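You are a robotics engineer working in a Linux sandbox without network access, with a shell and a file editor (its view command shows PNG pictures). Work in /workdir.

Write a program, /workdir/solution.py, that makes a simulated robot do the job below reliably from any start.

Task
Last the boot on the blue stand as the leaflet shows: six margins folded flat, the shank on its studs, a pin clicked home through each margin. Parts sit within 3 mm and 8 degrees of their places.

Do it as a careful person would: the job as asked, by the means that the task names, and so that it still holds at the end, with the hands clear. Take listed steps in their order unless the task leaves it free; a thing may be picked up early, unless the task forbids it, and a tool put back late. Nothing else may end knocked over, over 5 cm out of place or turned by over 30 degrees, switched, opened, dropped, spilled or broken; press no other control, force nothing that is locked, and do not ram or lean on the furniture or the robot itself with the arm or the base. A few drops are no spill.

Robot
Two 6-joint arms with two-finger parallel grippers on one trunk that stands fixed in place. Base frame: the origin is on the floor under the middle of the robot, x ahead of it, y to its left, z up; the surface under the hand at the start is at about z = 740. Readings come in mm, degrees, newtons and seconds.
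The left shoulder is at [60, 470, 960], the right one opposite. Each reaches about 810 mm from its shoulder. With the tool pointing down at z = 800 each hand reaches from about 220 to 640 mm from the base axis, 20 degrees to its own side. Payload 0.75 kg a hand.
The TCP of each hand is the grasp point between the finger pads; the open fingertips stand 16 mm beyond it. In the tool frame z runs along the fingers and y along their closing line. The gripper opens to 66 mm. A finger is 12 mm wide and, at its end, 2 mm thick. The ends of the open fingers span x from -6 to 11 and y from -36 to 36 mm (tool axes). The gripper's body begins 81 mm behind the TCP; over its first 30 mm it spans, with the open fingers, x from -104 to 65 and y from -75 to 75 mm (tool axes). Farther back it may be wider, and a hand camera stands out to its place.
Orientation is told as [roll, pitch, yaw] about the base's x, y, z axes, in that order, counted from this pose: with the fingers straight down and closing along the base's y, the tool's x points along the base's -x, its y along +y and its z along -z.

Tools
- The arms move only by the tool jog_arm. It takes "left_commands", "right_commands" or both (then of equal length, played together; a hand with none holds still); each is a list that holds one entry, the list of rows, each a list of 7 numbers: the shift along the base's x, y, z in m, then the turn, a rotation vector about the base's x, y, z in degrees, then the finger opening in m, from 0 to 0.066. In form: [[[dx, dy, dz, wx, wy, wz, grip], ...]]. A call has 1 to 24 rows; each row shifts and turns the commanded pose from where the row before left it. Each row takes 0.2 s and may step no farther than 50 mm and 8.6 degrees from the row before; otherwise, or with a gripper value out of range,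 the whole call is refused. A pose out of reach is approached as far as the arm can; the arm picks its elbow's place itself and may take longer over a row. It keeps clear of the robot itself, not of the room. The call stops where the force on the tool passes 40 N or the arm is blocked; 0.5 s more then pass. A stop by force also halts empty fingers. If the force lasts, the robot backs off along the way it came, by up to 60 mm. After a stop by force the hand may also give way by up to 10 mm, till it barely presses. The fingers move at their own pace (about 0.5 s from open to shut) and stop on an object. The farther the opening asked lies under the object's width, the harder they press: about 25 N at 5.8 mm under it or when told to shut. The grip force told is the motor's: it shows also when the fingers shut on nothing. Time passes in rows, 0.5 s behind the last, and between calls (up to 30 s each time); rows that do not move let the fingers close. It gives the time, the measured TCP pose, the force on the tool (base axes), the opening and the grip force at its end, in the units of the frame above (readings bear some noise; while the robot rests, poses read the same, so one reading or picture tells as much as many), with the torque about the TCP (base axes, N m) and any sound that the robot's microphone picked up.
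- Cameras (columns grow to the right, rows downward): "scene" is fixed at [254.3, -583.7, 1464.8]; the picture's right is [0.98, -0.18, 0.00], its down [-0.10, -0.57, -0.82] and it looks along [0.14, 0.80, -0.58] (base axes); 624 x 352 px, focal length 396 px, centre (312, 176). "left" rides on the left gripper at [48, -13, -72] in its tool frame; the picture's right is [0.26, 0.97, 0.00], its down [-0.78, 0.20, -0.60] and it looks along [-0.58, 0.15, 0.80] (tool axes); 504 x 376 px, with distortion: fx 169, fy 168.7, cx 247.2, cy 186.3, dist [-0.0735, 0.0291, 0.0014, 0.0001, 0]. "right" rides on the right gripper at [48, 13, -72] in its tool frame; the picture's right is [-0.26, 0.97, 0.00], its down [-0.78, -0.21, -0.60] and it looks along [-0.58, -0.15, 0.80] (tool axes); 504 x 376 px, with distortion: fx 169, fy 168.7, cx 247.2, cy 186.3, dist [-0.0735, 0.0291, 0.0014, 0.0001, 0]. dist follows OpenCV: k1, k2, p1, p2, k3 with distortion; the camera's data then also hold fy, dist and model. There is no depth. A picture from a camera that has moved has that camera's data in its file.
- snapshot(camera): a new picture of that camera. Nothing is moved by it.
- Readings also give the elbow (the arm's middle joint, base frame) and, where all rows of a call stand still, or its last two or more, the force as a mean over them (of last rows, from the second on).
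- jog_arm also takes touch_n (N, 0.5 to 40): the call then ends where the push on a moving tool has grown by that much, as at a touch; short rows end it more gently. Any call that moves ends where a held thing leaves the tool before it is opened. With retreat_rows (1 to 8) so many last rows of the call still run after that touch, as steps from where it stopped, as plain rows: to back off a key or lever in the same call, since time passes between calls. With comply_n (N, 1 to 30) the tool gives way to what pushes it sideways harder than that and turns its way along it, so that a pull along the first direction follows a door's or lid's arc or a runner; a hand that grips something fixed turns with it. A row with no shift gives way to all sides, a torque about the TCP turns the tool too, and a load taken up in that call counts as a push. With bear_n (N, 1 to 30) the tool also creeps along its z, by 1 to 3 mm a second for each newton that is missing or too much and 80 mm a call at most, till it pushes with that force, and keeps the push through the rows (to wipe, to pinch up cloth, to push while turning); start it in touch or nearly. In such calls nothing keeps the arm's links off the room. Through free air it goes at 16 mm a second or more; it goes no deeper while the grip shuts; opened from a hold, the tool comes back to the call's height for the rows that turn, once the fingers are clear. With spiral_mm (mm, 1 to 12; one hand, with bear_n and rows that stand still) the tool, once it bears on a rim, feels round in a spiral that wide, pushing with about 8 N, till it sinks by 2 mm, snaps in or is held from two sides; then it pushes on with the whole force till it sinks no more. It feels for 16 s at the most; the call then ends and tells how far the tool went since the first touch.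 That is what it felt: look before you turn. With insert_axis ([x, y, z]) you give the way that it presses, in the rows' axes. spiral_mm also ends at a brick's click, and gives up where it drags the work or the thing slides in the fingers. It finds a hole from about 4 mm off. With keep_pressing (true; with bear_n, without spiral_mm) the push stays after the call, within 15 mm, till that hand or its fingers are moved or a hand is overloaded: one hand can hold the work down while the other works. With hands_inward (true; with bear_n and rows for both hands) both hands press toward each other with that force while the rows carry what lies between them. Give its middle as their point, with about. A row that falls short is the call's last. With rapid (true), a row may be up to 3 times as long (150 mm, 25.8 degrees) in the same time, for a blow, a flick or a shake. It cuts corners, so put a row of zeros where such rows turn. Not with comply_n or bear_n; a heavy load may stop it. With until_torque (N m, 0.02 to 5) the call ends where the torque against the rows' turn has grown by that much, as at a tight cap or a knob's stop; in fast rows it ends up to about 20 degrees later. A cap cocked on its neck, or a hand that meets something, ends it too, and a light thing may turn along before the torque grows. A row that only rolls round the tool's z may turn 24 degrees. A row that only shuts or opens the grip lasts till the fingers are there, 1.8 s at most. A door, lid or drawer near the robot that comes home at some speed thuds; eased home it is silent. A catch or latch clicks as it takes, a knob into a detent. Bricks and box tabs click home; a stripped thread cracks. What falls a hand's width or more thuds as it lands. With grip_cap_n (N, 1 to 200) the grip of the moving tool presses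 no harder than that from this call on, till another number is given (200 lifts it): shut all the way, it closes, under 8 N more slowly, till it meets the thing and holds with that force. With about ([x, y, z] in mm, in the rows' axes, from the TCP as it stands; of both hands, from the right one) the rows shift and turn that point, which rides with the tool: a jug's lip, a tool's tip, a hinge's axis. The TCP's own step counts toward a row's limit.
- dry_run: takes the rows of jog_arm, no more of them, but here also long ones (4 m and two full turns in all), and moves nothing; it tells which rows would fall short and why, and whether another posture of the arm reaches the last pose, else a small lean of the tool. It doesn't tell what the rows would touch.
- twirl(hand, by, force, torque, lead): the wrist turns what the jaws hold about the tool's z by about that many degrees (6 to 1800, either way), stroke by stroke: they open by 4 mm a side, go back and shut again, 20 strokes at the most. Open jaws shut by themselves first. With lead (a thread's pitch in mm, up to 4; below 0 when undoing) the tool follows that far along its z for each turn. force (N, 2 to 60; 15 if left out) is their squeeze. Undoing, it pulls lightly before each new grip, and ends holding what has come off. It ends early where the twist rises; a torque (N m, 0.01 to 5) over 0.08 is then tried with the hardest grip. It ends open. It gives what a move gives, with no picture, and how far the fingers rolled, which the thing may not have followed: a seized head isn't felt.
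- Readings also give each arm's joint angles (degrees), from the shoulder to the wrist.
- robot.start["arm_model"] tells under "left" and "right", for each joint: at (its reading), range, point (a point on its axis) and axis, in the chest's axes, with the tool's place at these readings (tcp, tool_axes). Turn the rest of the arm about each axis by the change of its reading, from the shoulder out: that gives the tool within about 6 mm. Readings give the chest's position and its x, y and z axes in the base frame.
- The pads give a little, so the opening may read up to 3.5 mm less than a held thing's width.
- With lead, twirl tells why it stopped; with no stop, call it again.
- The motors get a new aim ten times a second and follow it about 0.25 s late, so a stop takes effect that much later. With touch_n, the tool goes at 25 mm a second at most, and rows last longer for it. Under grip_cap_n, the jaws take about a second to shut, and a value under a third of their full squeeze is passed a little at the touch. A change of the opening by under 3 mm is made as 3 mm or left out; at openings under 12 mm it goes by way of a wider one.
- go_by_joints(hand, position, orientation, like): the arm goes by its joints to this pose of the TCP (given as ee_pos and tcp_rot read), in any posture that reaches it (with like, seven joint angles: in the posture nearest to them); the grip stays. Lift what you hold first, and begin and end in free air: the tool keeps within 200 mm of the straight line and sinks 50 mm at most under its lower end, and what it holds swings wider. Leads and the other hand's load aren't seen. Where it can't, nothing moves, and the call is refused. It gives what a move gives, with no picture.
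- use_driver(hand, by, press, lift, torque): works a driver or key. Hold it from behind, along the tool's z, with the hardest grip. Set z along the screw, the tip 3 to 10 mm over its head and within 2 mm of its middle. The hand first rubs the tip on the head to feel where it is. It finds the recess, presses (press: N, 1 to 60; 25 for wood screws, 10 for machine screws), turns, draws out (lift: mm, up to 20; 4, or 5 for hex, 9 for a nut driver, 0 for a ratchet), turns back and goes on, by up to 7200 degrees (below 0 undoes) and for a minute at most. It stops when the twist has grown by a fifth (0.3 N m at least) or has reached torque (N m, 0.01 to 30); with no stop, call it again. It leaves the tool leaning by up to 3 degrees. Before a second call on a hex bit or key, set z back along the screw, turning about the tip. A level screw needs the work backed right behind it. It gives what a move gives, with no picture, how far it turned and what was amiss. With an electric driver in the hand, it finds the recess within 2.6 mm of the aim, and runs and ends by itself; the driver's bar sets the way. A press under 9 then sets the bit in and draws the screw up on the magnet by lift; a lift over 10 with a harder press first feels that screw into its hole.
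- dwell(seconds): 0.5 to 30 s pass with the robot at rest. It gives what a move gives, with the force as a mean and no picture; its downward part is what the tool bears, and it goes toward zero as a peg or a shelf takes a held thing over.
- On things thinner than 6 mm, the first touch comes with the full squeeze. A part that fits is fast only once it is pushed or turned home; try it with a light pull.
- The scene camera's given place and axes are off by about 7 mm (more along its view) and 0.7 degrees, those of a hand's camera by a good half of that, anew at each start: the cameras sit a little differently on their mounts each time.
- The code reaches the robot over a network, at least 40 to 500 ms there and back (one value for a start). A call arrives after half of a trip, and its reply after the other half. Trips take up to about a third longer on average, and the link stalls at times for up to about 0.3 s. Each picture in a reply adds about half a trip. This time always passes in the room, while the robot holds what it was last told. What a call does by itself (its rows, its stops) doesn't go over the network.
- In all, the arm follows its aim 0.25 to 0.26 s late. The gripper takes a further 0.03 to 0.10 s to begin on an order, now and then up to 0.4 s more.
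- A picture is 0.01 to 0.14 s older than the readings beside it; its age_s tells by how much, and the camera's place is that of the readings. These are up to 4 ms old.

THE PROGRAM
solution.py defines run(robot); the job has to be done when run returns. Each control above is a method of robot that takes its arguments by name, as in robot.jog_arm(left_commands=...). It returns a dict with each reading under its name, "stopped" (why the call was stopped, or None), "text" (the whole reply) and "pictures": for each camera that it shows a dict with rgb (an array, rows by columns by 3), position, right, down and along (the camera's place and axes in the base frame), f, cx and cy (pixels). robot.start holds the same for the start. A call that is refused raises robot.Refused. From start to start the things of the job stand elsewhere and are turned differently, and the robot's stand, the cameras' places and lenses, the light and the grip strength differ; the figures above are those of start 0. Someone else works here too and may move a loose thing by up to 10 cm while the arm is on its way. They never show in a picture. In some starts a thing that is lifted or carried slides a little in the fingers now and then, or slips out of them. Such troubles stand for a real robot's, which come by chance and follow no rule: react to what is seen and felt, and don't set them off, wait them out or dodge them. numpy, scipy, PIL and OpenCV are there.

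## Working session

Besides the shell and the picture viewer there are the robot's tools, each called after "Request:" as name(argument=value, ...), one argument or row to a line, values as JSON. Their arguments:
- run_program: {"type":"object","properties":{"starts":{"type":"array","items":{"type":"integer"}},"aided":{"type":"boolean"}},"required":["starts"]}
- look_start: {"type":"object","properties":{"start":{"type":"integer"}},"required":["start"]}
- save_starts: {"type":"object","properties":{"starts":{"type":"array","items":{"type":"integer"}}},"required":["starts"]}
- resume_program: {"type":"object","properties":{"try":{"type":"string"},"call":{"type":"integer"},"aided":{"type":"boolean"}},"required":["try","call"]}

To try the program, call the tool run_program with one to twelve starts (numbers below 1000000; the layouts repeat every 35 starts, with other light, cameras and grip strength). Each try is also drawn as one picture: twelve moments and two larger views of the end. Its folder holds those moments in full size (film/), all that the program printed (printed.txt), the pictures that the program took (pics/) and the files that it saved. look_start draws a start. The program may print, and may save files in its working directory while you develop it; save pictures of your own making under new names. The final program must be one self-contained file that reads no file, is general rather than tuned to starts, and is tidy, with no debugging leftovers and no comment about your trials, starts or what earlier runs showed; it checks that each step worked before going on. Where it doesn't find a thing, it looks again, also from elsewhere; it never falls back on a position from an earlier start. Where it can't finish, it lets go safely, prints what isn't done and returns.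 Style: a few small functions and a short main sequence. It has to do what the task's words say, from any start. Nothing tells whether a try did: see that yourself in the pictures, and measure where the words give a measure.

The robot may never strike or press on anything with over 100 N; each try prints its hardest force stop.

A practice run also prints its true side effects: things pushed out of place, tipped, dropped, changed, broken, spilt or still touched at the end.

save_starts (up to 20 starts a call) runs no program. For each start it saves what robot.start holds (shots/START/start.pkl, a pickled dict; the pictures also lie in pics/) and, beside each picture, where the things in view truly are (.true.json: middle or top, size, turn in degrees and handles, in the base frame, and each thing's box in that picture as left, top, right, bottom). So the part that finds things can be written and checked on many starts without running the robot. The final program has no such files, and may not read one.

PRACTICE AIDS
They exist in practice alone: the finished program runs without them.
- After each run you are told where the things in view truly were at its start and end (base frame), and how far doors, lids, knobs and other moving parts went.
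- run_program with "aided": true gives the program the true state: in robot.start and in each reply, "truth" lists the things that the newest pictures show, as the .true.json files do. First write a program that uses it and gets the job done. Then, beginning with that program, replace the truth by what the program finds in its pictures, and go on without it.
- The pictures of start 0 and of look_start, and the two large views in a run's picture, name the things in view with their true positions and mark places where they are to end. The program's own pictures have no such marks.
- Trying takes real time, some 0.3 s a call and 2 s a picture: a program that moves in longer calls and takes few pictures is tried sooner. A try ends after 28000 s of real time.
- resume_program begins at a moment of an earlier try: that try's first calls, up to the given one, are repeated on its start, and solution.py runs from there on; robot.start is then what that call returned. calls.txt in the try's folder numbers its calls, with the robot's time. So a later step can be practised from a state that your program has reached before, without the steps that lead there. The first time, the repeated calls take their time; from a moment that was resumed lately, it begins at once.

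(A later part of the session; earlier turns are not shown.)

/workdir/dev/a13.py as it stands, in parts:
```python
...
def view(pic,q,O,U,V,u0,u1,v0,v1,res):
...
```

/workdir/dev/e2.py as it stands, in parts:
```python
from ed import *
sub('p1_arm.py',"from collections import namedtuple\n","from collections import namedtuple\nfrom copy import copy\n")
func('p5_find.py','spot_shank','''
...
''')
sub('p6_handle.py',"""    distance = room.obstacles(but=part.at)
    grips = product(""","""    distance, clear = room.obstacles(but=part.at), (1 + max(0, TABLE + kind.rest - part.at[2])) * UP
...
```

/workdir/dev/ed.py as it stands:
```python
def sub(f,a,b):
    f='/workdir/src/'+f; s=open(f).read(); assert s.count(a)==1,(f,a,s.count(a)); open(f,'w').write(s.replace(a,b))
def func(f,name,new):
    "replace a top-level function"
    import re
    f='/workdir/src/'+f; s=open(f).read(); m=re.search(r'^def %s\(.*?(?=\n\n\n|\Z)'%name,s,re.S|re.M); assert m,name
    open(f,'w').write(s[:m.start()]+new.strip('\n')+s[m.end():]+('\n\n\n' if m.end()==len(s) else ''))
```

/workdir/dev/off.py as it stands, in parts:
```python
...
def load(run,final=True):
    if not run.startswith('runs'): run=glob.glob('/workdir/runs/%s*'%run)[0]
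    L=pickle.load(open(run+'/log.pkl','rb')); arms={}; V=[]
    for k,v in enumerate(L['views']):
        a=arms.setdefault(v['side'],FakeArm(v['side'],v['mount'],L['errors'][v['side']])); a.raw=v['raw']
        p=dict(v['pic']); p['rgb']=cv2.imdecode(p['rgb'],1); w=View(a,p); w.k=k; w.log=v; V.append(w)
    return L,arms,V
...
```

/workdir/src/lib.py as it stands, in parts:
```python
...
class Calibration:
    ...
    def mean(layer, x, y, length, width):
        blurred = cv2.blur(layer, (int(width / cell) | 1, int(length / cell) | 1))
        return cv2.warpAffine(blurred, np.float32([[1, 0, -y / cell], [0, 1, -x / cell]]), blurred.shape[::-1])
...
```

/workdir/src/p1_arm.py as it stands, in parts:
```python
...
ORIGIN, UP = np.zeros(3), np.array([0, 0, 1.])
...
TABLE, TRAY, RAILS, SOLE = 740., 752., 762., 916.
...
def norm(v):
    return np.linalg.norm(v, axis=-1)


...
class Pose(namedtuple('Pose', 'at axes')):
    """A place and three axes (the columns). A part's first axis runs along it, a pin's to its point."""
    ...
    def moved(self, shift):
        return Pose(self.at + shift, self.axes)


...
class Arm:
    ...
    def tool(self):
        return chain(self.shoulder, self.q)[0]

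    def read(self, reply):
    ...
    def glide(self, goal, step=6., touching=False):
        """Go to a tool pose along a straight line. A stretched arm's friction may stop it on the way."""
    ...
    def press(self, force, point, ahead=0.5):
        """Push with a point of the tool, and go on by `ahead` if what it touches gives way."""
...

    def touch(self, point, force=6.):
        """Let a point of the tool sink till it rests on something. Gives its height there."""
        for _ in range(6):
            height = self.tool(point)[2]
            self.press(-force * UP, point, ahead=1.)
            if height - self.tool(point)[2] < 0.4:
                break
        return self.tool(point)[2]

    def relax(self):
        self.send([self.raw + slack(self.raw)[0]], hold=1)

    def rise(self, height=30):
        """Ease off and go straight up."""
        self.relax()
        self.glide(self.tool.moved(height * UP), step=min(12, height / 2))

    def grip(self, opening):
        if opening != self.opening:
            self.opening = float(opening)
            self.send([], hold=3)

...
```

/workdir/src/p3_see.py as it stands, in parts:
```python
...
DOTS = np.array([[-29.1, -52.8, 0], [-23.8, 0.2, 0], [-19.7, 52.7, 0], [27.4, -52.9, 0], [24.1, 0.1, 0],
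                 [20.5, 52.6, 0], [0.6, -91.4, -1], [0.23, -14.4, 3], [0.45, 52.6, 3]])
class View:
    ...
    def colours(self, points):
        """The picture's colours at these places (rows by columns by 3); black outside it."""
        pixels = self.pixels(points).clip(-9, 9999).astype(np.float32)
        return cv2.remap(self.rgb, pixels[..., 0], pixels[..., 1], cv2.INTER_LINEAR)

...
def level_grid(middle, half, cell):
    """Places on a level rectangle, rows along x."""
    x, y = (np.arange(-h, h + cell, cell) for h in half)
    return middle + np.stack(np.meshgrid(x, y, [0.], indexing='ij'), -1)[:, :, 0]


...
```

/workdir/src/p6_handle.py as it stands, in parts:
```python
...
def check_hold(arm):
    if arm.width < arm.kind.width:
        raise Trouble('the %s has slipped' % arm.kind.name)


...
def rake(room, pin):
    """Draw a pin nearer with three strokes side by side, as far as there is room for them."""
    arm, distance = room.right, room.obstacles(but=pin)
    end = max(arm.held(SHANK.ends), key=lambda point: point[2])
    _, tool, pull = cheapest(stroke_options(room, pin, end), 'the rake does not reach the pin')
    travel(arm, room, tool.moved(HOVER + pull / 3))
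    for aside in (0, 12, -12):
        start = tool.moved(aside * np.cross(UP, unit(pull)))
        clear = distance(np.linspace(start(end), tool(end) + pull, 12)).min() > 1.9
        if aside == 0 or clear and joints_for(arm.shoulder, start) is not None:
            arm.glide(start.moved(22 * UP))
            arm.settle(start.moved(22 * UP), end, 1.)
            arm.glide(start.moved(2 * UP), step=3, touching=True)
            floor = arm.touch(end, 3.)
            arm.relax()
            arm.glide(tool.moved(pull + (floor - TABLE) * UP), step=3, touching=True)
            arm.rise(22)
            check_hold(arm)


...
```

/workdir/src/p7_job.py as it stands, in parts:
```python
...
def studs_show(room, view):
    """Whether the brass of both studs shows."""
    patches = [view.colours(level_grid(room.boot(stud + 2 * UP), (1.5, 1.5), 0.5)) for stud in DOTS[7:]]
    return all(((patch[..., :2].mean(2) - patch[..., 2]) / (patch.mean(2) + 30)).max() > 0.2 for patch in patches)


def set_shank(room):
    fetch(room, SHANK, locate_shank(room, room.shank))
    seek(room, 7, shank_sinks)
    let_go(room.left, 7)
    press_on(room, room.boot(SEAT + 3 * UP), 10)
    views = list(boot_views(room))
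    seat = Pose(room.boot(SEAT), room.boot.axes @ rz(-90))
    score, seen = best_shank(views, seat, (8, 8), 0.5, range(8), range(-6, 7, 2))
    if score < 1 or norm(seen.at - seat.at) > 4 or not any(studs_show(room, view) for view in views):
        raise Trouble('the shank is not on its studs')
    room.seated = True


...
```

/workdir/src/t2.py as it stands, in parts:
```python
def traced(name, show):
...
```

```bash
cd /workdir && cat src/p5_find.py src/dbg.py src/t2.py src/t4.py; cat dev/sum.sh dev/r24.py dev/ed.py dev/off.py; ls
```

```text
# ---------------------------------------------------------------- finding the parts

# Places on the table, told from the boot, with the hand's heading and tilt for a wide look at them.
OVERVIEWS = {'left': [(100, -90, -80, 20), (-120, 80, -40, 0), (-120, -60, -10, 0), (-130, -200, -70, 0), (20, -300, -40, 20),
                      (-60, -370, -10, 20)],
             'right': [(-110, -380, 10, 0), (40, -340, 40, 15), (-100, -220, 70, 10), (90, -200, 70, 30)]}
RIMS = np.array([[x, 5.7 * np.cos(a * RAD), 5.7 * np.sin(a * RAD)] for x in (-9.6, 9.6) for a in range(0, 360, 15)])
SPOKES = np.array([rz(a)[:2, 0] for a in range(0, 360, 20)]).T
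SQUARE = np.array([rz(a)[:2, 0] / np.abs(rz(a)[:2, 0]).max() for a in range(0, 360, 6)])


def overviews(arm, room):
    swing = np.sin(np.array([1.3, 2.2, 4.1]) * room.rounds)
    for x, y, heading, tilt in OVERVIEWS[arm.side]:
        target = room.boot([x + 30 * swing[0], y + 50 * swing[1], TABLE - SOLE])
        yield look(arm, room, target, 290, held_like(heading + 25 * swing[2], tilt), 35)


def loose_pins(room, views):
    """The places of the pins that are in no hole of the boot, the surest first."""
    def loose(at):
        x, y, _ = room.boot.inverse()(at)
        return -240 < x < 240 and -560 < y < 260 and all(norm(at - room.boot(DOTS[k] + 13 * UP)) > 10 for k in room.pinned)
    return [at for at in triangulate(views) if loose(at)][:6 - len(room.pinned)]


def blob_at(view, point, within):
    """The red patch nearest to the line of sight to a pin, in a list of one or none."""
    camera = view.camera()

    def miss(blob):
        return norm(np.cross(point - camera.at, unit(camera.axes @ blob.ray)))
    return sorted((blob for blob in red_blobs(view) if miss(blob) < within and pin_sized(blob, point)), key=miss)[:1]


def outline_miss(blob, pin):
    """How a patch differs from the outline of this pin's head: by a shift at a depth of 1, and in shape, in pixels."""
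    miss = (blob.outline @ SPOKES).max(0) - (blob.view.flat(pin(RIMS)) @ SPOKES).max(0)
    shift = SPOKES @ miss * 2 / len(miss)
    return shift, (miss - shift @ SPOKES - 0.9 * miss.mean()) * blob.view.lens[0, 0]


def in_tray(pin):
    """Whether a pin lies in the block's tray, whose wall hides its lower side and leaves the fingers little room."""
    return -1 < pin.at[2] - TRAY < 6 and abs(pin.axes[2, 0]) < 0.3


def fit_pin(blobs, at):
    """The pose of the pin's head that fits these patches best, and how many pixels it misses their shape by."""
    def pose(x):
        return Pose(x[:3], rz(x[3]) @ ry(x[4]))

    def misses(x):
        shifts, shapes = zip(*(outline_miss(blob, pose(x)) for blob in blobs))
        return np.r_[np.ravel(shapes), np.ravel(shifts) * 250, (x[:3] - at) / 20, np.sin(2 * x[4] * RAD) * 2]
    fit = min((optimize.least_squares(misses, np.r_[at, start], loss='soft_l1', f_scale=0.5, x_scale=[1, 1, 1, 5, 5], ftol=1e-4,
                                      max_nfev=30) for start in ((0, 0), (45, 0), (90, 0), (135, 0), (0, 85))), key=lambda fit: fit.cost)
    pin = pose(fit.x)
    if in_tray(pin):
        pin = pose(np.r_[fit.x[:2], TRAY, fit.x[3], 0])
    elif abs(pin.axes[2, 0]) < 0.15:
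        pin = pose(np.r_[fit.x[:4], 0])
    return pin, np.abs(fit.fun[:len(blobs) * SPOKES.shape[1]]).mean()


def shaft(view, pin):
    """How plainly a thin bright or dark line stands out from the head along its first axis."""
    sight = unit(pin.at - view.camera().at)
    away = pin.axes[:, 0] @ sight
    hidden = 11.5 + 6 * max(away, 0) / np.sqrt(1.001 - away ** 2)
    if hidden > 17 or away < -0.75:
        return 0.
    line = pin(np.outer(np.linspace(hidden, 19, 8), [1, 0, 0]))
    strip = view.colours(line + np.arange(-4, 4.1, 0.5)[:, None, None] * unit(np.cross(pin.axes[:, 0], sight)))
    shade = np.log(strip.mean((1, 2)) + 20)
    steps_up = np.array([shade[5:-5] - shade[:-10], shade[5:-5] - shade[10:]])
    return max(0., steps_up.min(0).max(), (-steps_up).min(0).max())


def spot_pin(view, pin, axes):
    """The pin's pose as this one picture corrects it, along the first two of these axes."""
    plane = Pose(pin.at, axes)
    eye, rims = plane.inverse()(view.camera().at), (plane.inverse() * pin)(RIMS)
    shadow = (rims + (rims - eye) * rims[:, 2:] / (eye[2] - rims[:, 2:]))[:, 1::-1]
    pattern = cv2.fillConvexPoly(np.zeros((241, 241), np.float32), cv2.convexHull(np.int32(4 * shadow + 120.5)), 1)
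    pattern -= cv2.blur(pattern, (21, 21))
    colours = view.colours(plane(level_grid(ORIGIN, (38, 38), 0.25)))
    red = (redness(colours) / (colours[..., 0] + 20)).clip(0, 0.6)
    _, score, _, (column, row) = cv2.minMaxLoc(cv2.matchTemplate(red, pattern, cv2.TM_CCORR))
    if score < 0.03 * np.abs(pattern).sum() or min(row, column, 64 - row, 64 - column) < 2:
        raise Trouble('the pin is not where it was')
    return Pose(plane([row / 4 - 8, column / 4 - 8, 0]), pin.axes)


def block_outline(grow):
    """Points round the block's foot and round its top."""
    x, y = (SQUARE * [52 + grow, 75 + grow] + [0, -45]).T
    return np.vstack([np.c_[x, y, np.full(len(x), -22)], np.c_[x, y, np.where(y < -48, -2, -16)]])


def woodiness(colours):
    return (-np.diff(colours).max(-1) / (colours[..., 0] + 20) / 0.15).clip(0, 1)


def spot_block(views, block):
    """The block's pose as these pictures correct it, if they show enough of its outline."""
    seen = block
    for step in (6, 2, 0.7):
        poses = [seen * Pose(step * np.array([x, y, 0]), rz(0.6 * step * spin)) for x, y, spin in product(range(-4, 5), repeat=3)]
        inner, outer = (np.array([pose(outline) for pose in poses]) for outline in (block_outline(-step - 1), block_outline(step + 1)))
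        scores = np.mean([woodiness(view.colours(inner)) - woodiness(view.colours(outer)) for view in views], (0, 2))
        seen = poses[scores.argmax()]
    return seen if scores.max() > 0.18 else block


def nearer_arm(room, at):
    """The arm that gets the easier close look at a place; the left one if there is little in it."""
    return min(room.arms, key=lambda arm: viewpoint(arm, room, at, 115, from_above(at, []), 15)[0] + 2 * (arm is room.right))


def locate_pin(room, at):
    """Look at a pin from near till its pose is plain, and which end is its point."""
    arm, views, blobs = nearer_arm(room, at), [], []
    for _ in range(5):
        views.append(look(arm, room, at, 115, from_above(at, views), 15))
        blobs += blob_at(views[-1], at, 12)
        if len(views) - len(blobs) > 1:
            break
        if len(blobs) > 1:
            pin, miss = fit_pin(blobs, at)
            ways = [pin, pin * Pose(ORIGIN, rz(180))]
            ahead, behind = (sum(shaft(blob.view, way) for blob in blobs) + 0.2 * (way.axes[2, 0] < -0.8) for way in ways)
            if miss < 1 and abs(ahead - behind) > 0.12 / (len(blobs) - 1) + 0.3 * min(ahead, behind):
                room.block = room.block and spot_block(views, room.block)
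                return ways[int(behind > ahead)]
    raise Trouble('a pin is not plain to see')


def edge_field(views, plane, half, cell):
    """The edges that these pictures show on a plane (strength by cos and sin of twice their angle), and the tint."""
    grid, total, weights = plane(level_grid(ORIGIN, half, cell)), 0, 1e-12
    for view in views:
        image = np.sqrt(view.colours(grid))
        slope = ((cv2.Sobel(image, -1, 0, 1) + 1j * cv2.Sobel(image, -1, 1, 0)) ** 2).sum(2) / (8 * cell) ** 2
        edge = slope / (np.abs(slope) + 0.25 * np.sqrt(np.abs(slope)) + 1e-9)
        lit = cv2.blur(image.max(2), (int(20 / cell) | 1,) * 2).clip(0, 10)
        weight = (lit ** 6 / norm(grid - view.camera().at) ** 3)[..., None]
        total = total + weight * np.dstack([edge.real, edge.imag, np.ptp(image, axis=2) / (image.max(2) + 1)])
        weights = weights + weight
    return np.float32(total / (weights + 0.002))


def shank_score(field, cell):
    """How plainly a shank shows at each cell of an edge field, lying along its rows' direction."""
    def mean(layer, x, y, length, width):
        blurred = cv2.blur(layer, (int(width / cell) | 1, int(length / cell) | 1))
        return cv2.warpAffine(blurred, np.float32([[1, 0, -y / cell], [0, 1, -x / cell]]), blurred.shape[::-1])
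    crosswise, tint = field
    sides = [-mean(crosswise, x, y, 40, 0) for x in (-22, 22) for y in (-6.5, 6.5)]
    caps = [mean(crosswise, x, 0, 0, 7) for x in (-47.6, 47.6)]
    holes = [mean(crosswise, x, 0, 0, 2) for x in (-35.6, -31.4, 31.4, 35.6)]
    beyond = [-mean(crosswise, x, y, 8, 0) for x in (-55, 55) for y in (-6.5, 6.5)]
    score = np.mean(sides, 0) + np.min(sides, 0) + np.mean(caps, 0) + np.mean(holes, 0) - np.mean(beyond, 0).clip(0)
    return score * (1 - 3 * mean(tint, 0, 0, 84, 8)).clip(0)


def best_shank(views, plane, reach, cell, rises=(0,), spins=(0,)):
    """The score and the pose of the likeliest shank within reach of a plane's middle, at these heights and turns."""
    half, options = cell * np.ceil((norm(np.array(reach)) + 64) / cell), []
    places = level_grid(ORIGIN, (half, half), cell)
    for rise in rises:
        field = edge_field(views, plane.moved(rise * UP), (half, half), cell)
        for spin in spins:
            spun = places @ rz(spin).T
            turned = cv2.remap(field, *np.float32((spun[..., 1::-1] + half) / cell).transpose(2, 0, 1), cv2.INTER_LINEAR)
            score = shank_score((turned[..., :2] @ np.float32(rz(2 * spin)[:2, 0]), turned[..., 2]), cell)
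            score *= (np.abs(spun[..., :2]) <= reach).all(2)
            options.append((score.max(), plane.moved(rise * UP) * Pose(spun.reshape(-1, 3)[score.argmax()], rz(spin))))
    return max(options, key=lambda option: option[0])


def spot_shank(view, shank, axes):
    """The shank's pose as this one picture corrects it. In the fingers it may show too faintly for that."""
    score, seen = best_shank([view], Pose(shank.at, axes), (9, 4), 0.5)
    if score < 0.6 and not view.arm.held:
        raise Trouble('the shank is not where it was')
    return seen if score > 1.2 else shank


def locate_shank(room, shank):
    """Look at the shank from near, for its exact pose."""
    arm, views = nearer_arm(room, shank.at), []
    for _ in range(2):
        views.append(look(arm, room, shank.at, 125, from_above(shank.at, views), 15))
    _, shank = best_shank(views, shank, (15, 15), 1., range(-4, 5, 2), range(-12, 13, 2))
    score, shank = best_shank(views, shank, (3, 3), 0.5, range(-2, 3), np.arange(-2, 2.1, 0.5))
    if score < 1.1:
        raise Trouble('the shank is not plain to see')
    return shank


def boot_views(room):
    for heading, tilt in ((-80, 5), (-10, 10), (-45, 35)):
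        yield look(room.left, room, room.boot([0, 5, 0]), 140, held_like(heading, tilt), 15)


def survey(room, views):
    """Note where the loose pins lie, and the shank unless it is seated: on its rails, the table or the sole."""
    room.pins = loose_pins(room, views)
    if not room.seated:
        places = [([0, -130, RAILS - SOLE], (200, 330)), ([0, -130, TABLE + 2 - SOLE], (200, 360)), ([0, 0, 5], (30, 70))]
        score, room.shank = max((best_shank(views, Pose(room.boot(at), np.eye(3)), reach, 2., spins=range(-177, 0, 6))
                                 for at, reach in places), key=lambda option: option[0])
        if score > 0.7 and abs(room.shank.at[2] - RAILS) < 1:
            room.block = room.shank
    room.block = room.block and spot_block(views, room.block)


def look_round(room):
    """Survey the table anew, from other places than the last time."""
    survey(room, [*boot_views(room), *overviews(room.left, room), *overviews(room.right, room)])


# ---- development harness (not part of the final program)
import pickle, time, signal, traceback, functools
np.set_printoptions(precision=2, suppress=True, linewidth=190)
LOG = dict(views=[], moves=[], notes=[], start=None)
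STATE = dict(truth=None, clock=0., calls=0, t0=time.time(), arms={})
def note(*a): print('[%d %.0fs]' % (STATE['calls'], STATE['clock']), *a)
class Spy:
    def __init__(s, robot): s.r = robot; s.start = robot.start; s.Refused = robot.Refused
    def jog_arm(s, **kw):
        r = s.r.jog_arm(**kw); STATE['calls'] += 1; STATE['clock'] = r['clock']; side = list(kw)[0].split('_')[0]
        extra = [k for k in r['text'].split('\n') if k.split(':')[0].split('_')[0].split(' ')[0] not in ('clock', 'left', 'right', 'chest', 'stops') or 'short' in k]
        if extra: note('TEXT', str(extra)[:260])
        STATE['force'] = r[side + '_wrist_force']; STATE['reply'] = r
        return r
    def snapshot(s, camera):
        r = s.r.snapshot(camera=camera); STATE['calls'] += 1; STATE['truth'] = r.get('truth'); STATE['pic'] = r['pictures'][camera]; return r
_read, _snap, _init = Arm.read, Arm.snap, Arm.__init__
def init(s, robot, side): _init(s, robot, side); STATE['arms'][side] = s
def read(s, r):
    _read(s, r)
    if hasattr(s, 'aim'): LOG['moves'].append(dict(side=s.side, call=STATE['calls'], aim=s.aim.copy(), raw=s.raw.copy(), error=s.error.copy(), force=np.array(r[s.side + '_wrist_force']), torque=np.array(r[s.side + '_wrist_torque']), width=s.width, opening=s.opening, way=s.way.copy()))
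def snap(s):
    v = _snap(s); import sys; v.k = len(LOG['views']); f = sys._getframe(1)
    pic = dict(STATE['pic']); pic['rgb'] = cv2.imencode('.png', np.ascontiguousarray(pic['rgb']))[1]
    LOG['views'].append(dict(side=s.side, call=STATE['calls'], raw=s.raw.copy(), error=s.error.copy(), mount=tuple(s.mount), pic=pic, truth=STATE['truth'], width=s.width, by=f.f_code.co_name + '<' + f.f_back.f_code.co_name))
    return v
Arm.read, Arm.snap, Arm.__init__ = read, snap, init
def guard(main):
    def run(robot):
        def bang(*a): raise KeyboardInterrupt('watchdog')
        signal.signal(signal.SIGALRM, bang); signal.alarm(3000)
        LOG['start'] = robot.start.get('truth')
        try: main(Spy(robot))
        except BaseException: print(traceback.format_exc())
        note('END real %.0f s, cpu %.0f s, %d pictures' % (time.time() - STATE['t0'], time.process_time(), len(LOG['views'])))
        LOG['errors'] = {k: a.error for k, a in STATE['arms'].items()}
        pickle.dump(LOG, open('log.pkl', 'wb')); print(' ' * 1900)
    return run
def traced(name, show):
    f = globals()[name]
    @functools.wraps(f)
    def g(*a, **k):
        try: r = f(*a, **k)
        except Trouble as e:
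            if not hasattr(e, 'told'): note('  TROUBLE in', name, e)
            e.told = 1; raise
        t = show(r, *a, **k)
        if t is not None: note(name, t)
        return r
    globals()[name] = g; return g
def ps(p): return '%s y%.0f e%.0f' % (p.at.round(1), bearing(p.axes[:, 0]), np.arcsin(np.clip(p.axes[2, 0], -1, 1)) / RAD)
def truth(word, at):
    T = [t for t in STATE['truth'] or [] if word in t['name']]
    if not T: return ''
    t = min(T, key=lambda t: norm(t['centre'] - at)); return 'TRUE %s y%s t%s' % (t['centre'], t['yaw'], t['tilt'])
def att(t): return 'h%.0f t%.0f' % (bearing(np.cross(t.axes[:, 1], UP)), np.arcsin(np.clip(-t.axes[2, 0], -1, 1)) / RAD)
def vk(): return 'v%d' % (len(LOG['views']) - 1)
traced('calibrate', lambda r, room: '%s %s boot %s' % (room.left.error, room.right.error, ps(room.boot)))
traced('survey', lambda r, room, views: '%s shank %s block %s pins %s' % (vk(), ps(room.shank), room.block and ps(room.block), np.array(room.pins).round().tolist()))
traced('fold', lambda r, room, k: None if r else '%d NOT LOW' % k)
traced('covered', lambda r, room, v, k: None if r else '%d NOT COVERED' % k)
traced('fold_side', lambda r, room, m: '%s %s' % (vk(), [t['now'] for t in STATE['truth'] or [] if 'now' in t]))
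traced('fit_pin', lambda r, blobs, at: None if r[1] < 0.7 else 'miss %.2f %s' % (r[1], ps(r[0])))
_bs = best_shank
def best_shank(views, *a, **k):
    r = _bs(views, *a, **k); note('  best_shank', len(views), '%.2f' % r[0], ps(r[1])); return r
_sh = shaft
def shaft(v, p): r = _sh(v, p); STATE.setdefault('sh', []).append(round(float(r), 2)); return r
def pop(k): return STATE.pop(k, None)
traced('locate_pin', lambda r, room, at: '%s %s shaft %s %s' % (vk(), ps(r), pop('sh'), truth('lasting pin', r.at)))
traced('locate_shank', lambda r, room, s: '%s %s %s' % (vk(), ps(r), truth('shank', r.at)))
traced('spot_pin', lambda r, v, p, ax: '%s by %s %s' % (vk(), ((r.at - p.at) @ p.axes).round(1), '' if not v.arm.held else 'at %s %s' % (r(np.array([6., 0, 0])).round(1), truth('lasting pin', r.at))))
traced('spot_shank', lambda r, v, p, ax: '%s by %s' % (vk(), ((r.at - p.at) @ p.axes).round(1)))
PIN = PIN._replace(spot=spot_pin); SHANK = SHANK._replace(spot=spot_shank, locate=locate_shank)
traced('take', lambda r, arm, room, kind, part, tool: 'NOT HELD %s %s' % (arm.side, att(tool)) if not r else '%s %s w%.1f held %s a%.0f %s' % (arm.side, att(tool), arm.width, arm.held.at.round(1), lean(arm.held), truth(kind.name.replace('pin', 'lasting pin'), arm.tool.at)))
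traced('lay_down', lambda r, arm, room: '%s %s %s' % (arm.side, att(arm.tool), ps(r)))
traced('cheapest', lambda r, o, t: None if r[0] < 12 else 'cost %.1f (%s)' % (r[0], t))
traced('press_on', lambda r, room, at, f: str(r) + ' '.join('%d:%.1f' % (f, y - at[2]) for f, y in pop('pr') or []))
traced('studs_show', lambda r, room, v: 'v%d %s' % (v.k, r))
traced('shank_sinks', lambda r, arm, p, z: '%s %.1f at %s' % (r, arm.tool(p)[2] - z, (arm.tool(p) - ROOM[0].boot(SEAT))[:2].round(1)))
_press, _touch = Arm.press, Arm.touch
def press(s, force, point, ahead=0.5): _press(s, force, point, ahead); STATE.setdefault('pr', []).append((round(float(-force[2])), s.tool(point)[2]))
def touch(s, point, force=6.):
    pop('pr'); r = _touch(s, point, force); note('  touch', s.side, [round(float(z), 1) for _, z in pop('pr')]); return r
Arm.press, Arm.touch = press, touch
_ps = pin_sinks
def pin_sinks(arm, p, z):
    pop('pr'); h = ROOM[0].boot(DOTS[next_hole(ROOM[0])]); a = arm.tool(p) - h; r = _ps(arm, p, z); note('  depth', round(float(arm.tool(arm.held(PIN.ends[1]))[2] - z), 1))
    note('pin_sinks', r, att(arm.tool), 'from', a[:2].round(1), 'to', (arm.tool(p) - h)[:2].round(1), ' '.join('%d:%.1f' % (f, y - z) for f, y in pop('pr'))); return r
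traced('rake', lambda r, room, pin: str(pin.round()))
for n in ('set_pin', 'gather', 'set_shank', 'look_round', 'free_hands'): traced(n, lambda *a, **k: None)
ROOM = []
_room = Room.__init__
def room_init(s, robot): _room(s, robot); ROOM.append(s)
Room.__init__ = room_init
_tri = triangulate
def triangulate(views):
    r = _tri(views)
    if len(ROOM[0].pinned) == 6: note('final', np.array([ROOM[0].boot.inverse()(p) for p in r if p[2] > 900]).round(1).tolist())
    return r
_run = run
def main(robot):
    _run(robot); room = ROOM[0]; LOG['boot'] = tuple(room.boot)
    note('DONE' if len(room.pinned) == 6 else 'NOT DONE')
run = guard(main)
traced('hold_block', lambda r, arm, room, pin: '%s %s lever %.2f at %s F %s' % (arm.side, att(arm.tool), leverage(room, arm.tool(TIP), pin), arm.tool(TIP).round(1), STATE['force']))
traced('pull_out', lambda r, arm, room, pin: '%s open %.0f %s' % (ps(r), arm.opening, ' '.join('%d:%.1f' % (-f, y - pin.at[2]) for f, y in pop('pr') or [])))
traced('shift_block', lambda r, room, way: '%s tip %s' % (att(room.right.tool), room.right.tool(TIP).round(1)))
def move_away(room, kind, part):
    _, arm, tool, ready = cheapest(grip_options(room, kind, part), 'no hand gets a grip on the %s' % kind.name)
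    if take(arm, room, kind, part, tool):
        return lay_down(arm, room)
def clear_shank(room):
    if not move_away(room, SHANK, locate_shank(room, room.shank)): raise Trouble('no shank')
    room.seated = True
def clear_block(room):
    for _ in range(8):
        high = [p for p in room.pins if p[2] > TRAY - 1]
        if not high:
            look_round(room)
            if not [p for p in room.pins if p[2] > TRAY - 1]: return
            continue
        move_away(room, PIN, locate_pin(room, min(high, key=lambda p: p[0])))
def main(robot):
    room = Room(robot)
    persist(prepare, room, attempts=3)
    persist(gather, room, attempts=4)
    persist(clear_shank, room, attempts=3)
    persist(clear_block, room, attempts=3)
    free_hands(room); note('DONE')
run = guard(main)
#!/bin/sh
# compact digest of tries
for r in /workdir/runs/$1*; do echo "== $r"; grep '^\[' $r/printed.txt | grep 'TROUBLE\|TEXT\|cost\|_sinks False\|shank_sinks\|DONE\|END\|NOT\|press_on\|miss' | grep -v 'heard: snap' | sed 's/ (the readings are.*//; s/, approached as far as the arm can//' | cut -c1-150; done
from off import *
import re,os
rows=[]
for run in sorted(glob.glob("/workdir/runs/03[0-7]_*/log.pkl")):
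    run=run[:-8]
    txt=open(run+'/printed.txt').read()
    ks=[int(k) for k in re.findall(r'studs_show v(\d+)',txt)]
    if not ks or not os.path.exists(run+'/log.pkl'): continue
    try: L,arms,V=load(run[14:])
    except Exception as e: print(run,e); continue
    if 'boot' not in L: continue
    boot=Pose(*L['boot']); groups=sorted({k for k in ks if k-1 not in ks or (k-3 in ks and k-2 in ks and False)})
    for k in groups[:2]:
        out=[];rel=[]
        for v in V[k:k+3]:
            def tint(c): return (c[..., :2].mean(-1) - c[..., 2]) / (c.mean(-1) + 30)
            out.append([tint(v.colours(level_grid(boot(s+2*UP),(1.5,1.5),.5))).max() for s in DOTS[7:]])
            rel.append([tint(v.colours(level_grid(boot(s+2*UP),(1.5,1.5),.5))).max()-np.median(tint(v.colours(level_grid(boot(s+2*UP),(5,7),.5)))) for s in DOTS[7:]])
        T=[t for v in V[k:k+3] for t in v.log['truth'] or [] if 'shank' in t['name']]
        out=np.array(out); rel=np.array(rel)
        print(run[14:],k,'abs %.2f'%out.min(1).max(),'each',out.max(0),'rel',rel.max(0),'mean',rel.mean(0),T and (T[0]['centre'][2],T[0]['yaw'],T[0]['tilt']))
def sub(f,a,b):
    f='/workdir/src/'+f; s=open(f).read(); assert s.count(a)==1,(f,a,s.count(a)); open(f,'w').write(s.replace(a,b))
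def func(f,name,new):
    "replace a top-level function"
    import re
    f='/workdir/src/'+f; s=open(f).read(); m=re.search(r'^def %s\(.*?(?=\n\n\n|\Z)'%name,s,re.S|re.M); assert m,name
    open(f,'w').write(s[:m.start()]+new.strip('\n')+s[m.end():]+('\n\n\n' if m.end()==len(s) else ''))
# offline helpers: rebuild views from a try's log
import sys,pickle,glob; sys.path.insert(0,'/workdir/src')
from lib import *
import lib
np.set_printoptions(precision=2, suppress=True, linewidth=190)
class FakeArm:
    def __init__(s,side,mount,error): s.side,s.mount,s.error=side,Pose(*mount),np.r_[error,np.zeros(15-len(error))]; s.raw=np.zeros(6); s.greys=[]
def load(run,final=True):
    if not run.startswith('runs'): run=glob.glob('/workdir/runs/%s*'%run)[0]
    L=pickle.load(open(run+'/log.pkl','rb')); arms={}; V=[]
    for k,v in enumerate(L['views']):
        a=arms.setdefault(v['side'],FakeArm(v['side'],v['mount'],L['errors'][v['side']])); a.raw=v['raw']
        p=dict(v['pic']); p['rgb']=cv2.imdecode(p['rgb'],1); w=View(a,p); w.k=k; w.log=v; V.append(w)
    return L,arms,V
def sheet(ims,cols,out='/workdir/v/a.png',scale=1):
    ims=[cv2.resize(np.clip(i,0,255).astype(np.uint8),None,fx=scale,fy=scale,interpolation=cv2.INTER_CUBIC if scale>1 else cv2.INTER_AREA) for i in ims]
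    h=max(i.shape[0] for i in ims); w=max(i.shape[1] for i in ims); M=np.zeros((-(-len(ims)//cols)*h,cols*w,3),np.uint8)
    for k,i in enumerate(ims): M[k//cols*h:k//cols*h+i.shape[0],k%cols*w:k%cols*w+i.shape[1]]=i
    cv2.imwrite(out,M[...,::-1])
def tag(v,t=None):
    im=v.rgb.clip(0,255).astype(np.uint8); cv2.putText(im,str(v.k if t is None else t),(4,22),0,.7,(255,255,0),2); return im
dev
mk.sh
mont.py
pics
runs
shots
solution.py
src
src_v1
src_v2
src_v3
src_v4
src_v5
src_v6
start0
tab.py
up.py
v
```

```bash
cd /workdir && ls runs | tail -26 && grep -n -B3 -A25 'touch right.*697' runs/037_*612*/printed.txt | cut -c1-220 | head -70; grep -h 'touch right' runs/03[5-7]_*/printed.txt | awk '{$1="";$2="";print}' | cut -c1-90 | sort | awk 'NF>5' | head -70
```

```text
035_start297
035_start332
036_start158
036_start212
036_start229
036_start264
036_start299
036_start334
036_start367
036_start369
036_start402
036_start437
036_start472
036_start507
037_start193
037_start247
037_start344
037_start364
037_start378
037_start379
037_start385
037_start404
037_start439
037_start542
037_start577
037_start612
30-[198 407s] take right h-91 t-42 w12.5 held [35.3  0.  39.9] a-138 TRUE [512.0, -22.0, 762.0] y-91.0 t0
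31-[206 427s]   touch right [740.1, 739.2, 739.2]
32-[223 459s]   touch right [746.5, 742.7, 737.9, 733.3, 732.4, 732.1]
33:[238 488s]   touch right [733.7, 726.3, 718.1, 712.1, 705.6, 697.0]
34-[243 501s] rake [588.  64. 744.]
35-[283 586s]   best_shank 13 0.59 [505.3 -20.  762. ] y-75 e0
36-[283 586s]   best_shank 13 0.64 [ 481.7 -188.6  742. ] y-81 e0
37-[283 586s]   best_shank 13 0.54 [487.1 190.2 921. ] y-135 e0
38-[283 586s] survey v61 shank [ 481.7 -188.6  742. ] y-81 e0 block [510.9 -21.2 762. ] y-91 e0 pins [[597.0, 1.0, 746.0], [493.0, -172.0, 746.0], [478.0, -34.0, 769.0], [464.0, -113.0, 756.0], [354.0, 187.0, 746.0], [47
39-[289 609s] locate_pin v63 [596.6   1.2 744.9] y-160 e0 shaft [0.0, 0.0, 0.42, 0.0] TRUE [593.0, -3.0, 746.0] y-69.0 t90
40-[291 612s] spot_pin v64 by [-0.2 -0.   0. ] 
41-[298 621s]   touch right [740.1]
42-[301 626s] take right h32 t45 w10.5 held [ 5.2 -0.  11.1] a-46 TRUE [593.0, -3.0, 746.0] y-69.0 t90
43-[306 639s]   touch right [743.4, 743.4]
44-[309 643s] lay_down right h100 t46 [391.6  92.9 746. ] y-80 e0
45-[314 655s]   best_shank 2 0.89 [ 482.9 -189.4  744. ] y-81 e0
46-[314 655s]   best_shank 2 0.94 [ 482.9 -189.9  744. ] y-82 e0
47-[314 655s]   TROUBLE in locate_shank the shank is not plain to see
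48-set_shank, attempt 1: the shank is not plain to see
49-[346 724s]   best_shank 13 0.60 [505.3 -20.  762. ] y-75 e0
50-[346 724s]   best_shank 13 0.61 [ 481.7 -188.6  742. ] y-81 e0
51-[346 724s]   best_shank 13 0.54 [508.3 285.8 921. ] y-93 e0
52-[346 724s] survey v79 shank [ 481.7 -188.6  742. ] y-81 e0 block [510.9 -21.2 762. ] y-91 e0 pins [[479.0, -34.0, 769.0], [494.0, -172.0, 746.0], [464.0, -113.0, 757.0], [353.0, 187.0, 746.0], [395.0, 94.0, 746.0], [4
53-[353 750s]   best_shank 2 0.79 [ 482.3 -192.5  744. ] y-81 e0
54-[353 750s]   best_shank 2 0.85 [ 484.4 -189.6  744. ] y-80 e0
55-[353 750s]   TROUBLE in locate_shank the shank is not plain to see
56-set_shank, attempt 2: the shank is not plain to see
57-[375 798s] cheapest cost 13.7 (the left camera gets no view)
58-[387 822s]   best_shank 13 0.55 [ 406.4 -102.2  762. ] y-27 e0
  touch right [733.7, 726.3, 718.1, 712.1, 705.6, 697.0]
  touch right [737.0, 728.9, 728.2, 728.1]
  touch right [738.1, 732.0, 729.7, 729.5]
  touch right [738.5, 733.1, 732.4, 732.3]
  touch right [739.4, 732.5, 731.4, 731.4]
  touch right [739.7, 734.7, 731.9, 731.9]
  touch right [740.0, 736.6, 734.4, 734.3]
  touch right [742.9, 737.8, 734.7, 734.6]
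  touch right [743.0, 735.0, 733.7, 733.7]
  touch right [743.2, 739.4, 736.1, 735.3, 735.2]
  touch right [743.6, 737.4, 735.7, 735.5]
  touch right [744.1, 737.2, 731.4, 729.8, 729.7]
  touch right [744.2, 743.5, 740.4, 740.3]
  touch right [744.8, 740.4, 739.7, 739.3, 739.3]
  touch right [744.8, 741.8, 740.6, 740.6]
  touch right [745.0, 744.3, 743.1, 741.6, 740.2, 740.1]
  touch right [746.1, 744.9, 742.6, 742.2]
  touch right [746.5, 742.7, 737.9, 733.3, 732.4, 732.1]
  touch right [746.6, 745.6, 744.7, 743.7, 742.4, 740.4]
  touch right [746.8, 743.5, 741.6, 741.5]
  touch right [747.0, 745.8, 744.6, 740.9, 740.7]
  touch right [747.8, 745.1, 742.7, 742.6]
  touch right [748.1, 746.6, 746.1, 745.6, 745.4]
  touch right [748.5, 745.2, 744.6, 744.6]
  touch right [748.9, 747.1, 745.6, 743.4, 740.5, 740.4]
  touch right [749.0, 744.4, 742.1, 742.1]
  touch right [749.1, 746.5, 744.6, 742.5, 740.9, 740.8]
  touch right [750.4, 749.2, 748.5, 747.3, 748.0]
  touch right [752.3, 746.1, 742.7, 742.7]
```

```bash
cd /workdir/dev && cat > r25.py <<'E'
from off import *
import re,os
def tint(c): return (c[..., :2].mean(-1) - c[..., 2]) / (c.mean(-1) + 30)
def rel(v,at): return tint(v.colours(level_grid(at,(1.5,1.5),.5))).max()-np.median(tint(v.colours(level_grid(at,(5,7),.5))))
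for run in sorted(glob.glob("/workdir/runs/03[2-7]_*/log.pkl")):
    run=run[:-8]
    txt=open(run+'/printed.txt').read()
    ks=[int(k) for k in re.findall(r'studs_show v(\d+)',txt)]
    if not ks: continue
    try: L,arms,V=load(run[14:])
    except Exception as e: print(run,e); continue
    if 'boot' not in L: continue
    boot=Pose(*L['boot']); k=ks[0]
    pos=[max(rel(v,boot(s+2*UP)) for v in V[k:k+3]) for s in DOTS[7:]]
    neg=[max(rel(v,boot([0.3,y,5])) for v in V[k:k+3]) for y in (-5,5,20,35,44)]
    print(run[14:],np.round(pos,2),np.round(neg,2))
E
timeout 500 python r25.py
```

```text
033_start107 [0.43 0.52] [0.01 0.01 0.02 0.01 0.02]
033_start122 [0.42 0.59] [0.02 0.02 0.02 0.01 0.02]
033_start123 [0.33 0.5 ] [0.01 0.   0.01 0.01 0.  ]
033_start124 [0.53 0.55] [0.   0.01 0.01 0.   0.01]
033_start128 [0.46 0.61] [0.   0.01 0.01 0.04 0.04]
033_start93 [0.47 0.59] [0.01 0.01 0.01 0.01 0.02]
034_start106 [0.58 0.56] [0.01 0.01 0.03 0.04 0.02]
034_start114 [0.28 0.48] [0.01 0.01 0.01 0.01 0.02]
034_start117 [0.36 0.47] [0.02 0.02 0.02 0.02 0.01]
034_start132 [0.56 0.59] [0.02 0.05 0.05 0.04 0.03]
034_start133 [0.41 0.51] [0.03 0.02 0.02 0.02 0.02]
034_start157 [0.49 0.59] [0.01 0.01 0.01 0.01 0.01]
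034_start159 [0.44 0.5 ] [0.   0.01 0.01 0.01 0.01]
034_start163 [0.36 0.52] [0.   0.01 0.01 0.01 0.02]
037_start193 [0.18 0.45] [0.02 0.03 0.03 0.02 0.03]
037_start247 [0.49 0.54] [0.01 0.   0.01 0.01 0.02]
037_start344 [0.62 0.61] [0.01 0.01 0.01 0.01 0.04]
037_start364 [0.39 0.52] [0.01 0.02 0.02 0.01 0.01]
037_start378 [0.51 0.58] [0.01 0.01 0.01 0.01 0.01]
037_start379 [0.46 0.51] [0.01 0.01 0.02 0.02 0.01]
037_start385 [0.42 0.54] [0.02 0.02 0.02 0.03 0.03]
037_start404 [0.53 0.55] [0.01 0.01 0.01 0.02 0.02]
037_start439 [0.45 0.53] [0.02 0.05 0.02 0.03 0.03]
037_start542 [0.47 0.57] [0.02 0.02 0.02 0.02 0.02]
037_start577 [0.44 0.58] [0.04 0.04 0.04 0.04 0.04]
```

```bash
cd /workdir && python - <<'E'
import glob,re
for f in sorted(glob.glob('runs/03[5-7]_*/printed.txt')):
    cur=None
    for l in open(f):
        if 'take right' in l and 'a-13' in l or 'take right' in l and 'a-4' in l and 't-4' in l: cur=[]
        elif cur is not None and 'touch right' in l: cur.append(re.findall(r'\[([\d., ]+)\]\s*$',l)[0].split(', ')[-1])
        elif cur is not None and ' rake ' in l: print(f[5:18],cur,l.split('rake')[1].strip()); cur=None
E
```

```text
035_start168/ ['739.5', '739.1', '738.0'] [555.  69. 746.]
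035_start177/ ['742.1', '739.5', '737.8'] [561.  90. 747.]
035_start192/ [] does not reach the pin)
035_start194/ [] does not reach the pin)
035_start194/ [] does not reach the pin)
035_start194/ ['744.5', '742.6', '738.0'] [602.  45. 746.]
035_start227/ [] does not reach the pin)
035_start238/ ['740.1', '740.0', '739.7'] [557.  70. 747.]
035_start262/ [] does not reach the pin)
035_start262/ [] does not reach the pin)
035_start273/ ['738.5', '738.1', '737.7'] [555.  69. 747.]
035_start297/ [] does not reach the pin)
035_start332/ [] does not reach the pin)
035_start332/ ['740.8', '736.5', '735.3'] [628.  33. 746.]
036_start158/ ['741.2', '741.1', '740.9'] [574.  86. 748.]
036_start229/ [] does not reach the pin)
036_start229/ [] does not reach the pin)
036_start264/ [] does not reach the pin)
036_start264/ ['740.8', '739.9', '738.5'] [600.  27. 747.]
036_start299/ [] does not reach the pin)
036_start299/ [] does not reach the pin)
036_start334/ [] does not reach the pin)
036_start367/ ['740.7', '738.0', '731.9'] [587.  61. 747.]
036_start369/ [] does not reach the pin)
036_start369/ ['740.3', '738.4', '737.1'] [600.  59. 746.]
036_start402/ ['748.0', '739.4', '735.2'] [587.  61. 746.]
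036_start437/ ['751.5', '740.2', '736.1'] [588.  63. 746.]
036_start472/ ['748.6', '740.7', '735.5'] [588.  62. 747.]
036_start507/ ['739.7', '733.7', '728.1'] [587.  60. 746.]
037_start193/ ['742.3', '741.8', '740.9'] [576.  87. 749.]
037_start247/ ['740.3', '737.6', '735.8'] [559.  85. 746.]
037_start247/ ['741.1', '740.9', '737.8'] [571.  59. 746.]
037_start378/ ['740.4', '739.7', '738.9'] [557.  70. 747.]
037_start404/ [] does not reach the pin)
037_start404/ ['750.5', '740.4', '736.9'] [605.  61. 746.]
037_start404/ ['740.6', '739.5', '739.1'] [579.  38. 747.]
037_start439/ [] does not reach the pin)
037_start542/ ['741.5', '740.2', '736.7'] [586.  60. 747.]
037_start577/ ['741.0', '737.4', '732.3'] [587.  61. 747.]
037_start612/ ['739.2', '732.1', '697.0'] [588.  64. 744.]
```

```bash
cd /workdir/dev && python - <<'E'
from ed import *
sub('p1_arm.py','''    def touch(self, point, force=6.):
        """Let a point of the tool sink till it rests on something. Gives its height there."""
        for _ in range(6):
            height = self.tool(point)[2]
            self.press(-force * UP, point, ahead=1.)
            if height - self.tool(point)[2] < 0.4:
                break''','''    def touch(self, point, force=6., lowest=TABLE - 7):
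        """Let a point of the tool sink till it rests on something, or is that low. Gives its height there."""
        for _ in range(6):
            height = self.tool(point)[2]
            self.press(-force * UP, point, ahead=1.)
            if not lowest < self.tool(point)[2] < height - 0.4:
                break''')
sub('p1_arm.py','''    def touch(self, point, force=6., lowest=TABLE - 7):
        """Let a point of the tool sink till it rests on something, or is that low. Gives its height there."""''','''    def touch(self, point, force=6.):
        """Let a point of the tool sink till it rests on something, but not far past the table's height. Gives its height there."""''')
sub('p1_arm.py','if not lowest < self','if not TABLE - 7 < self')
sub('p6_handle.py','''    """Draw a pin nearer with three strokes side by side, as far as there is room for them."""''','''    """Draw a pin nearer with three strokes side by side, as far as there is room for them and the rake stays firm in the grip."""''')
sub('p6_handle.py','''            floor = arm.touch(end, 3.)
            arm.relax()
            arm.glide(tool.moved(pull + (floor - TABLE) * UP), step=3, touching=True)
            arm.rise(22)
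            check_hold(arm)
''','''            sunk = TABLE - arm.touch(end, 3.)
            arm.relax()
            arm.glide(tool.moved(pull - min(sunk, 6) * UP), step=3, touching=True)
            arm.rise(22)
            check_hold(arm)
            if sunk > 6:
                return
''')
func('p7_job.py','studs_show','''
def stud_shows(view, at):
    """Whether the brass of a stud stands out from the steel round this place."""
    patches = (view.colours(level_grid(at, half, 0.5)) for half in ((1.5, 1.5), (5, 7)))
    stud, ground = ((patch[..., :2].mean(2) - patch[..., 2]) / (patch.mean(2) + 30) for patch in patches)
    return stud.max() - np.median(ground) > 0.1
''')
sub('p7_job.py','''    if score < 1 or norm(seen.at - seat.at) > 4 or not any(studs_show(room, view) for view in views):
''','''    studded = all(any(stud_shows(view, room.boot(stud + 2 * UP)) for view in views) for stud in DOTS[7:])
    if score < 1 or norm(seen.at - seat.at) > 4 or not studded:
''')
sub('t2.py',"traced('studs_show', lambda r, room, v: 'v%d %s' % (v.k, r))","traced('stud_shows', lambda r, v, at: 'v%d %s' % (v.k, r))")
E
cd .. && ./mk.sh src/t2.py && grep -h 'touch \(left\|right\)' runs/037*/printed.txt | grep -o '7[0-3][0-9]\.[0-9]\]' | sort | uniq -c | head -30; grep -ho 'start[0-9]*' <(ls runs) | sed 's/start//' | sort -n | uniq | tr '\n' ' '
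```

```text
      1 732.1]
      1 732.3]
      1 735.8]
      1 736.7]
      1 736.9]
      1 737.4]
      1 737.6]
      1 737.8]
      1 737.9]
      1 738.4]
      2 738.9]
      2 739.1]
      2 739.2]
      1 739.3]
      3 739.4]
      5 739.5]
      1 739.6]
      6 739.7]
      2 739.8]
      3 739.9]
0 1 2 19 35 36 37 38 39 42 45 47 49 52 56 60 62 63 64 67 72 75 76 78 79 81 83 85 86 87 88 90 92 93 94 96 99 100 101 103 104 106 107 114 117 122 123 124 128 132 133 157 158 159 163 168 169 177 192 193 194 212 227 229 238 239 247 262 264 273 297 299 332 334 344 364 367 369 378 379 385 402 404 437 439 472 507 542 577 612 
```

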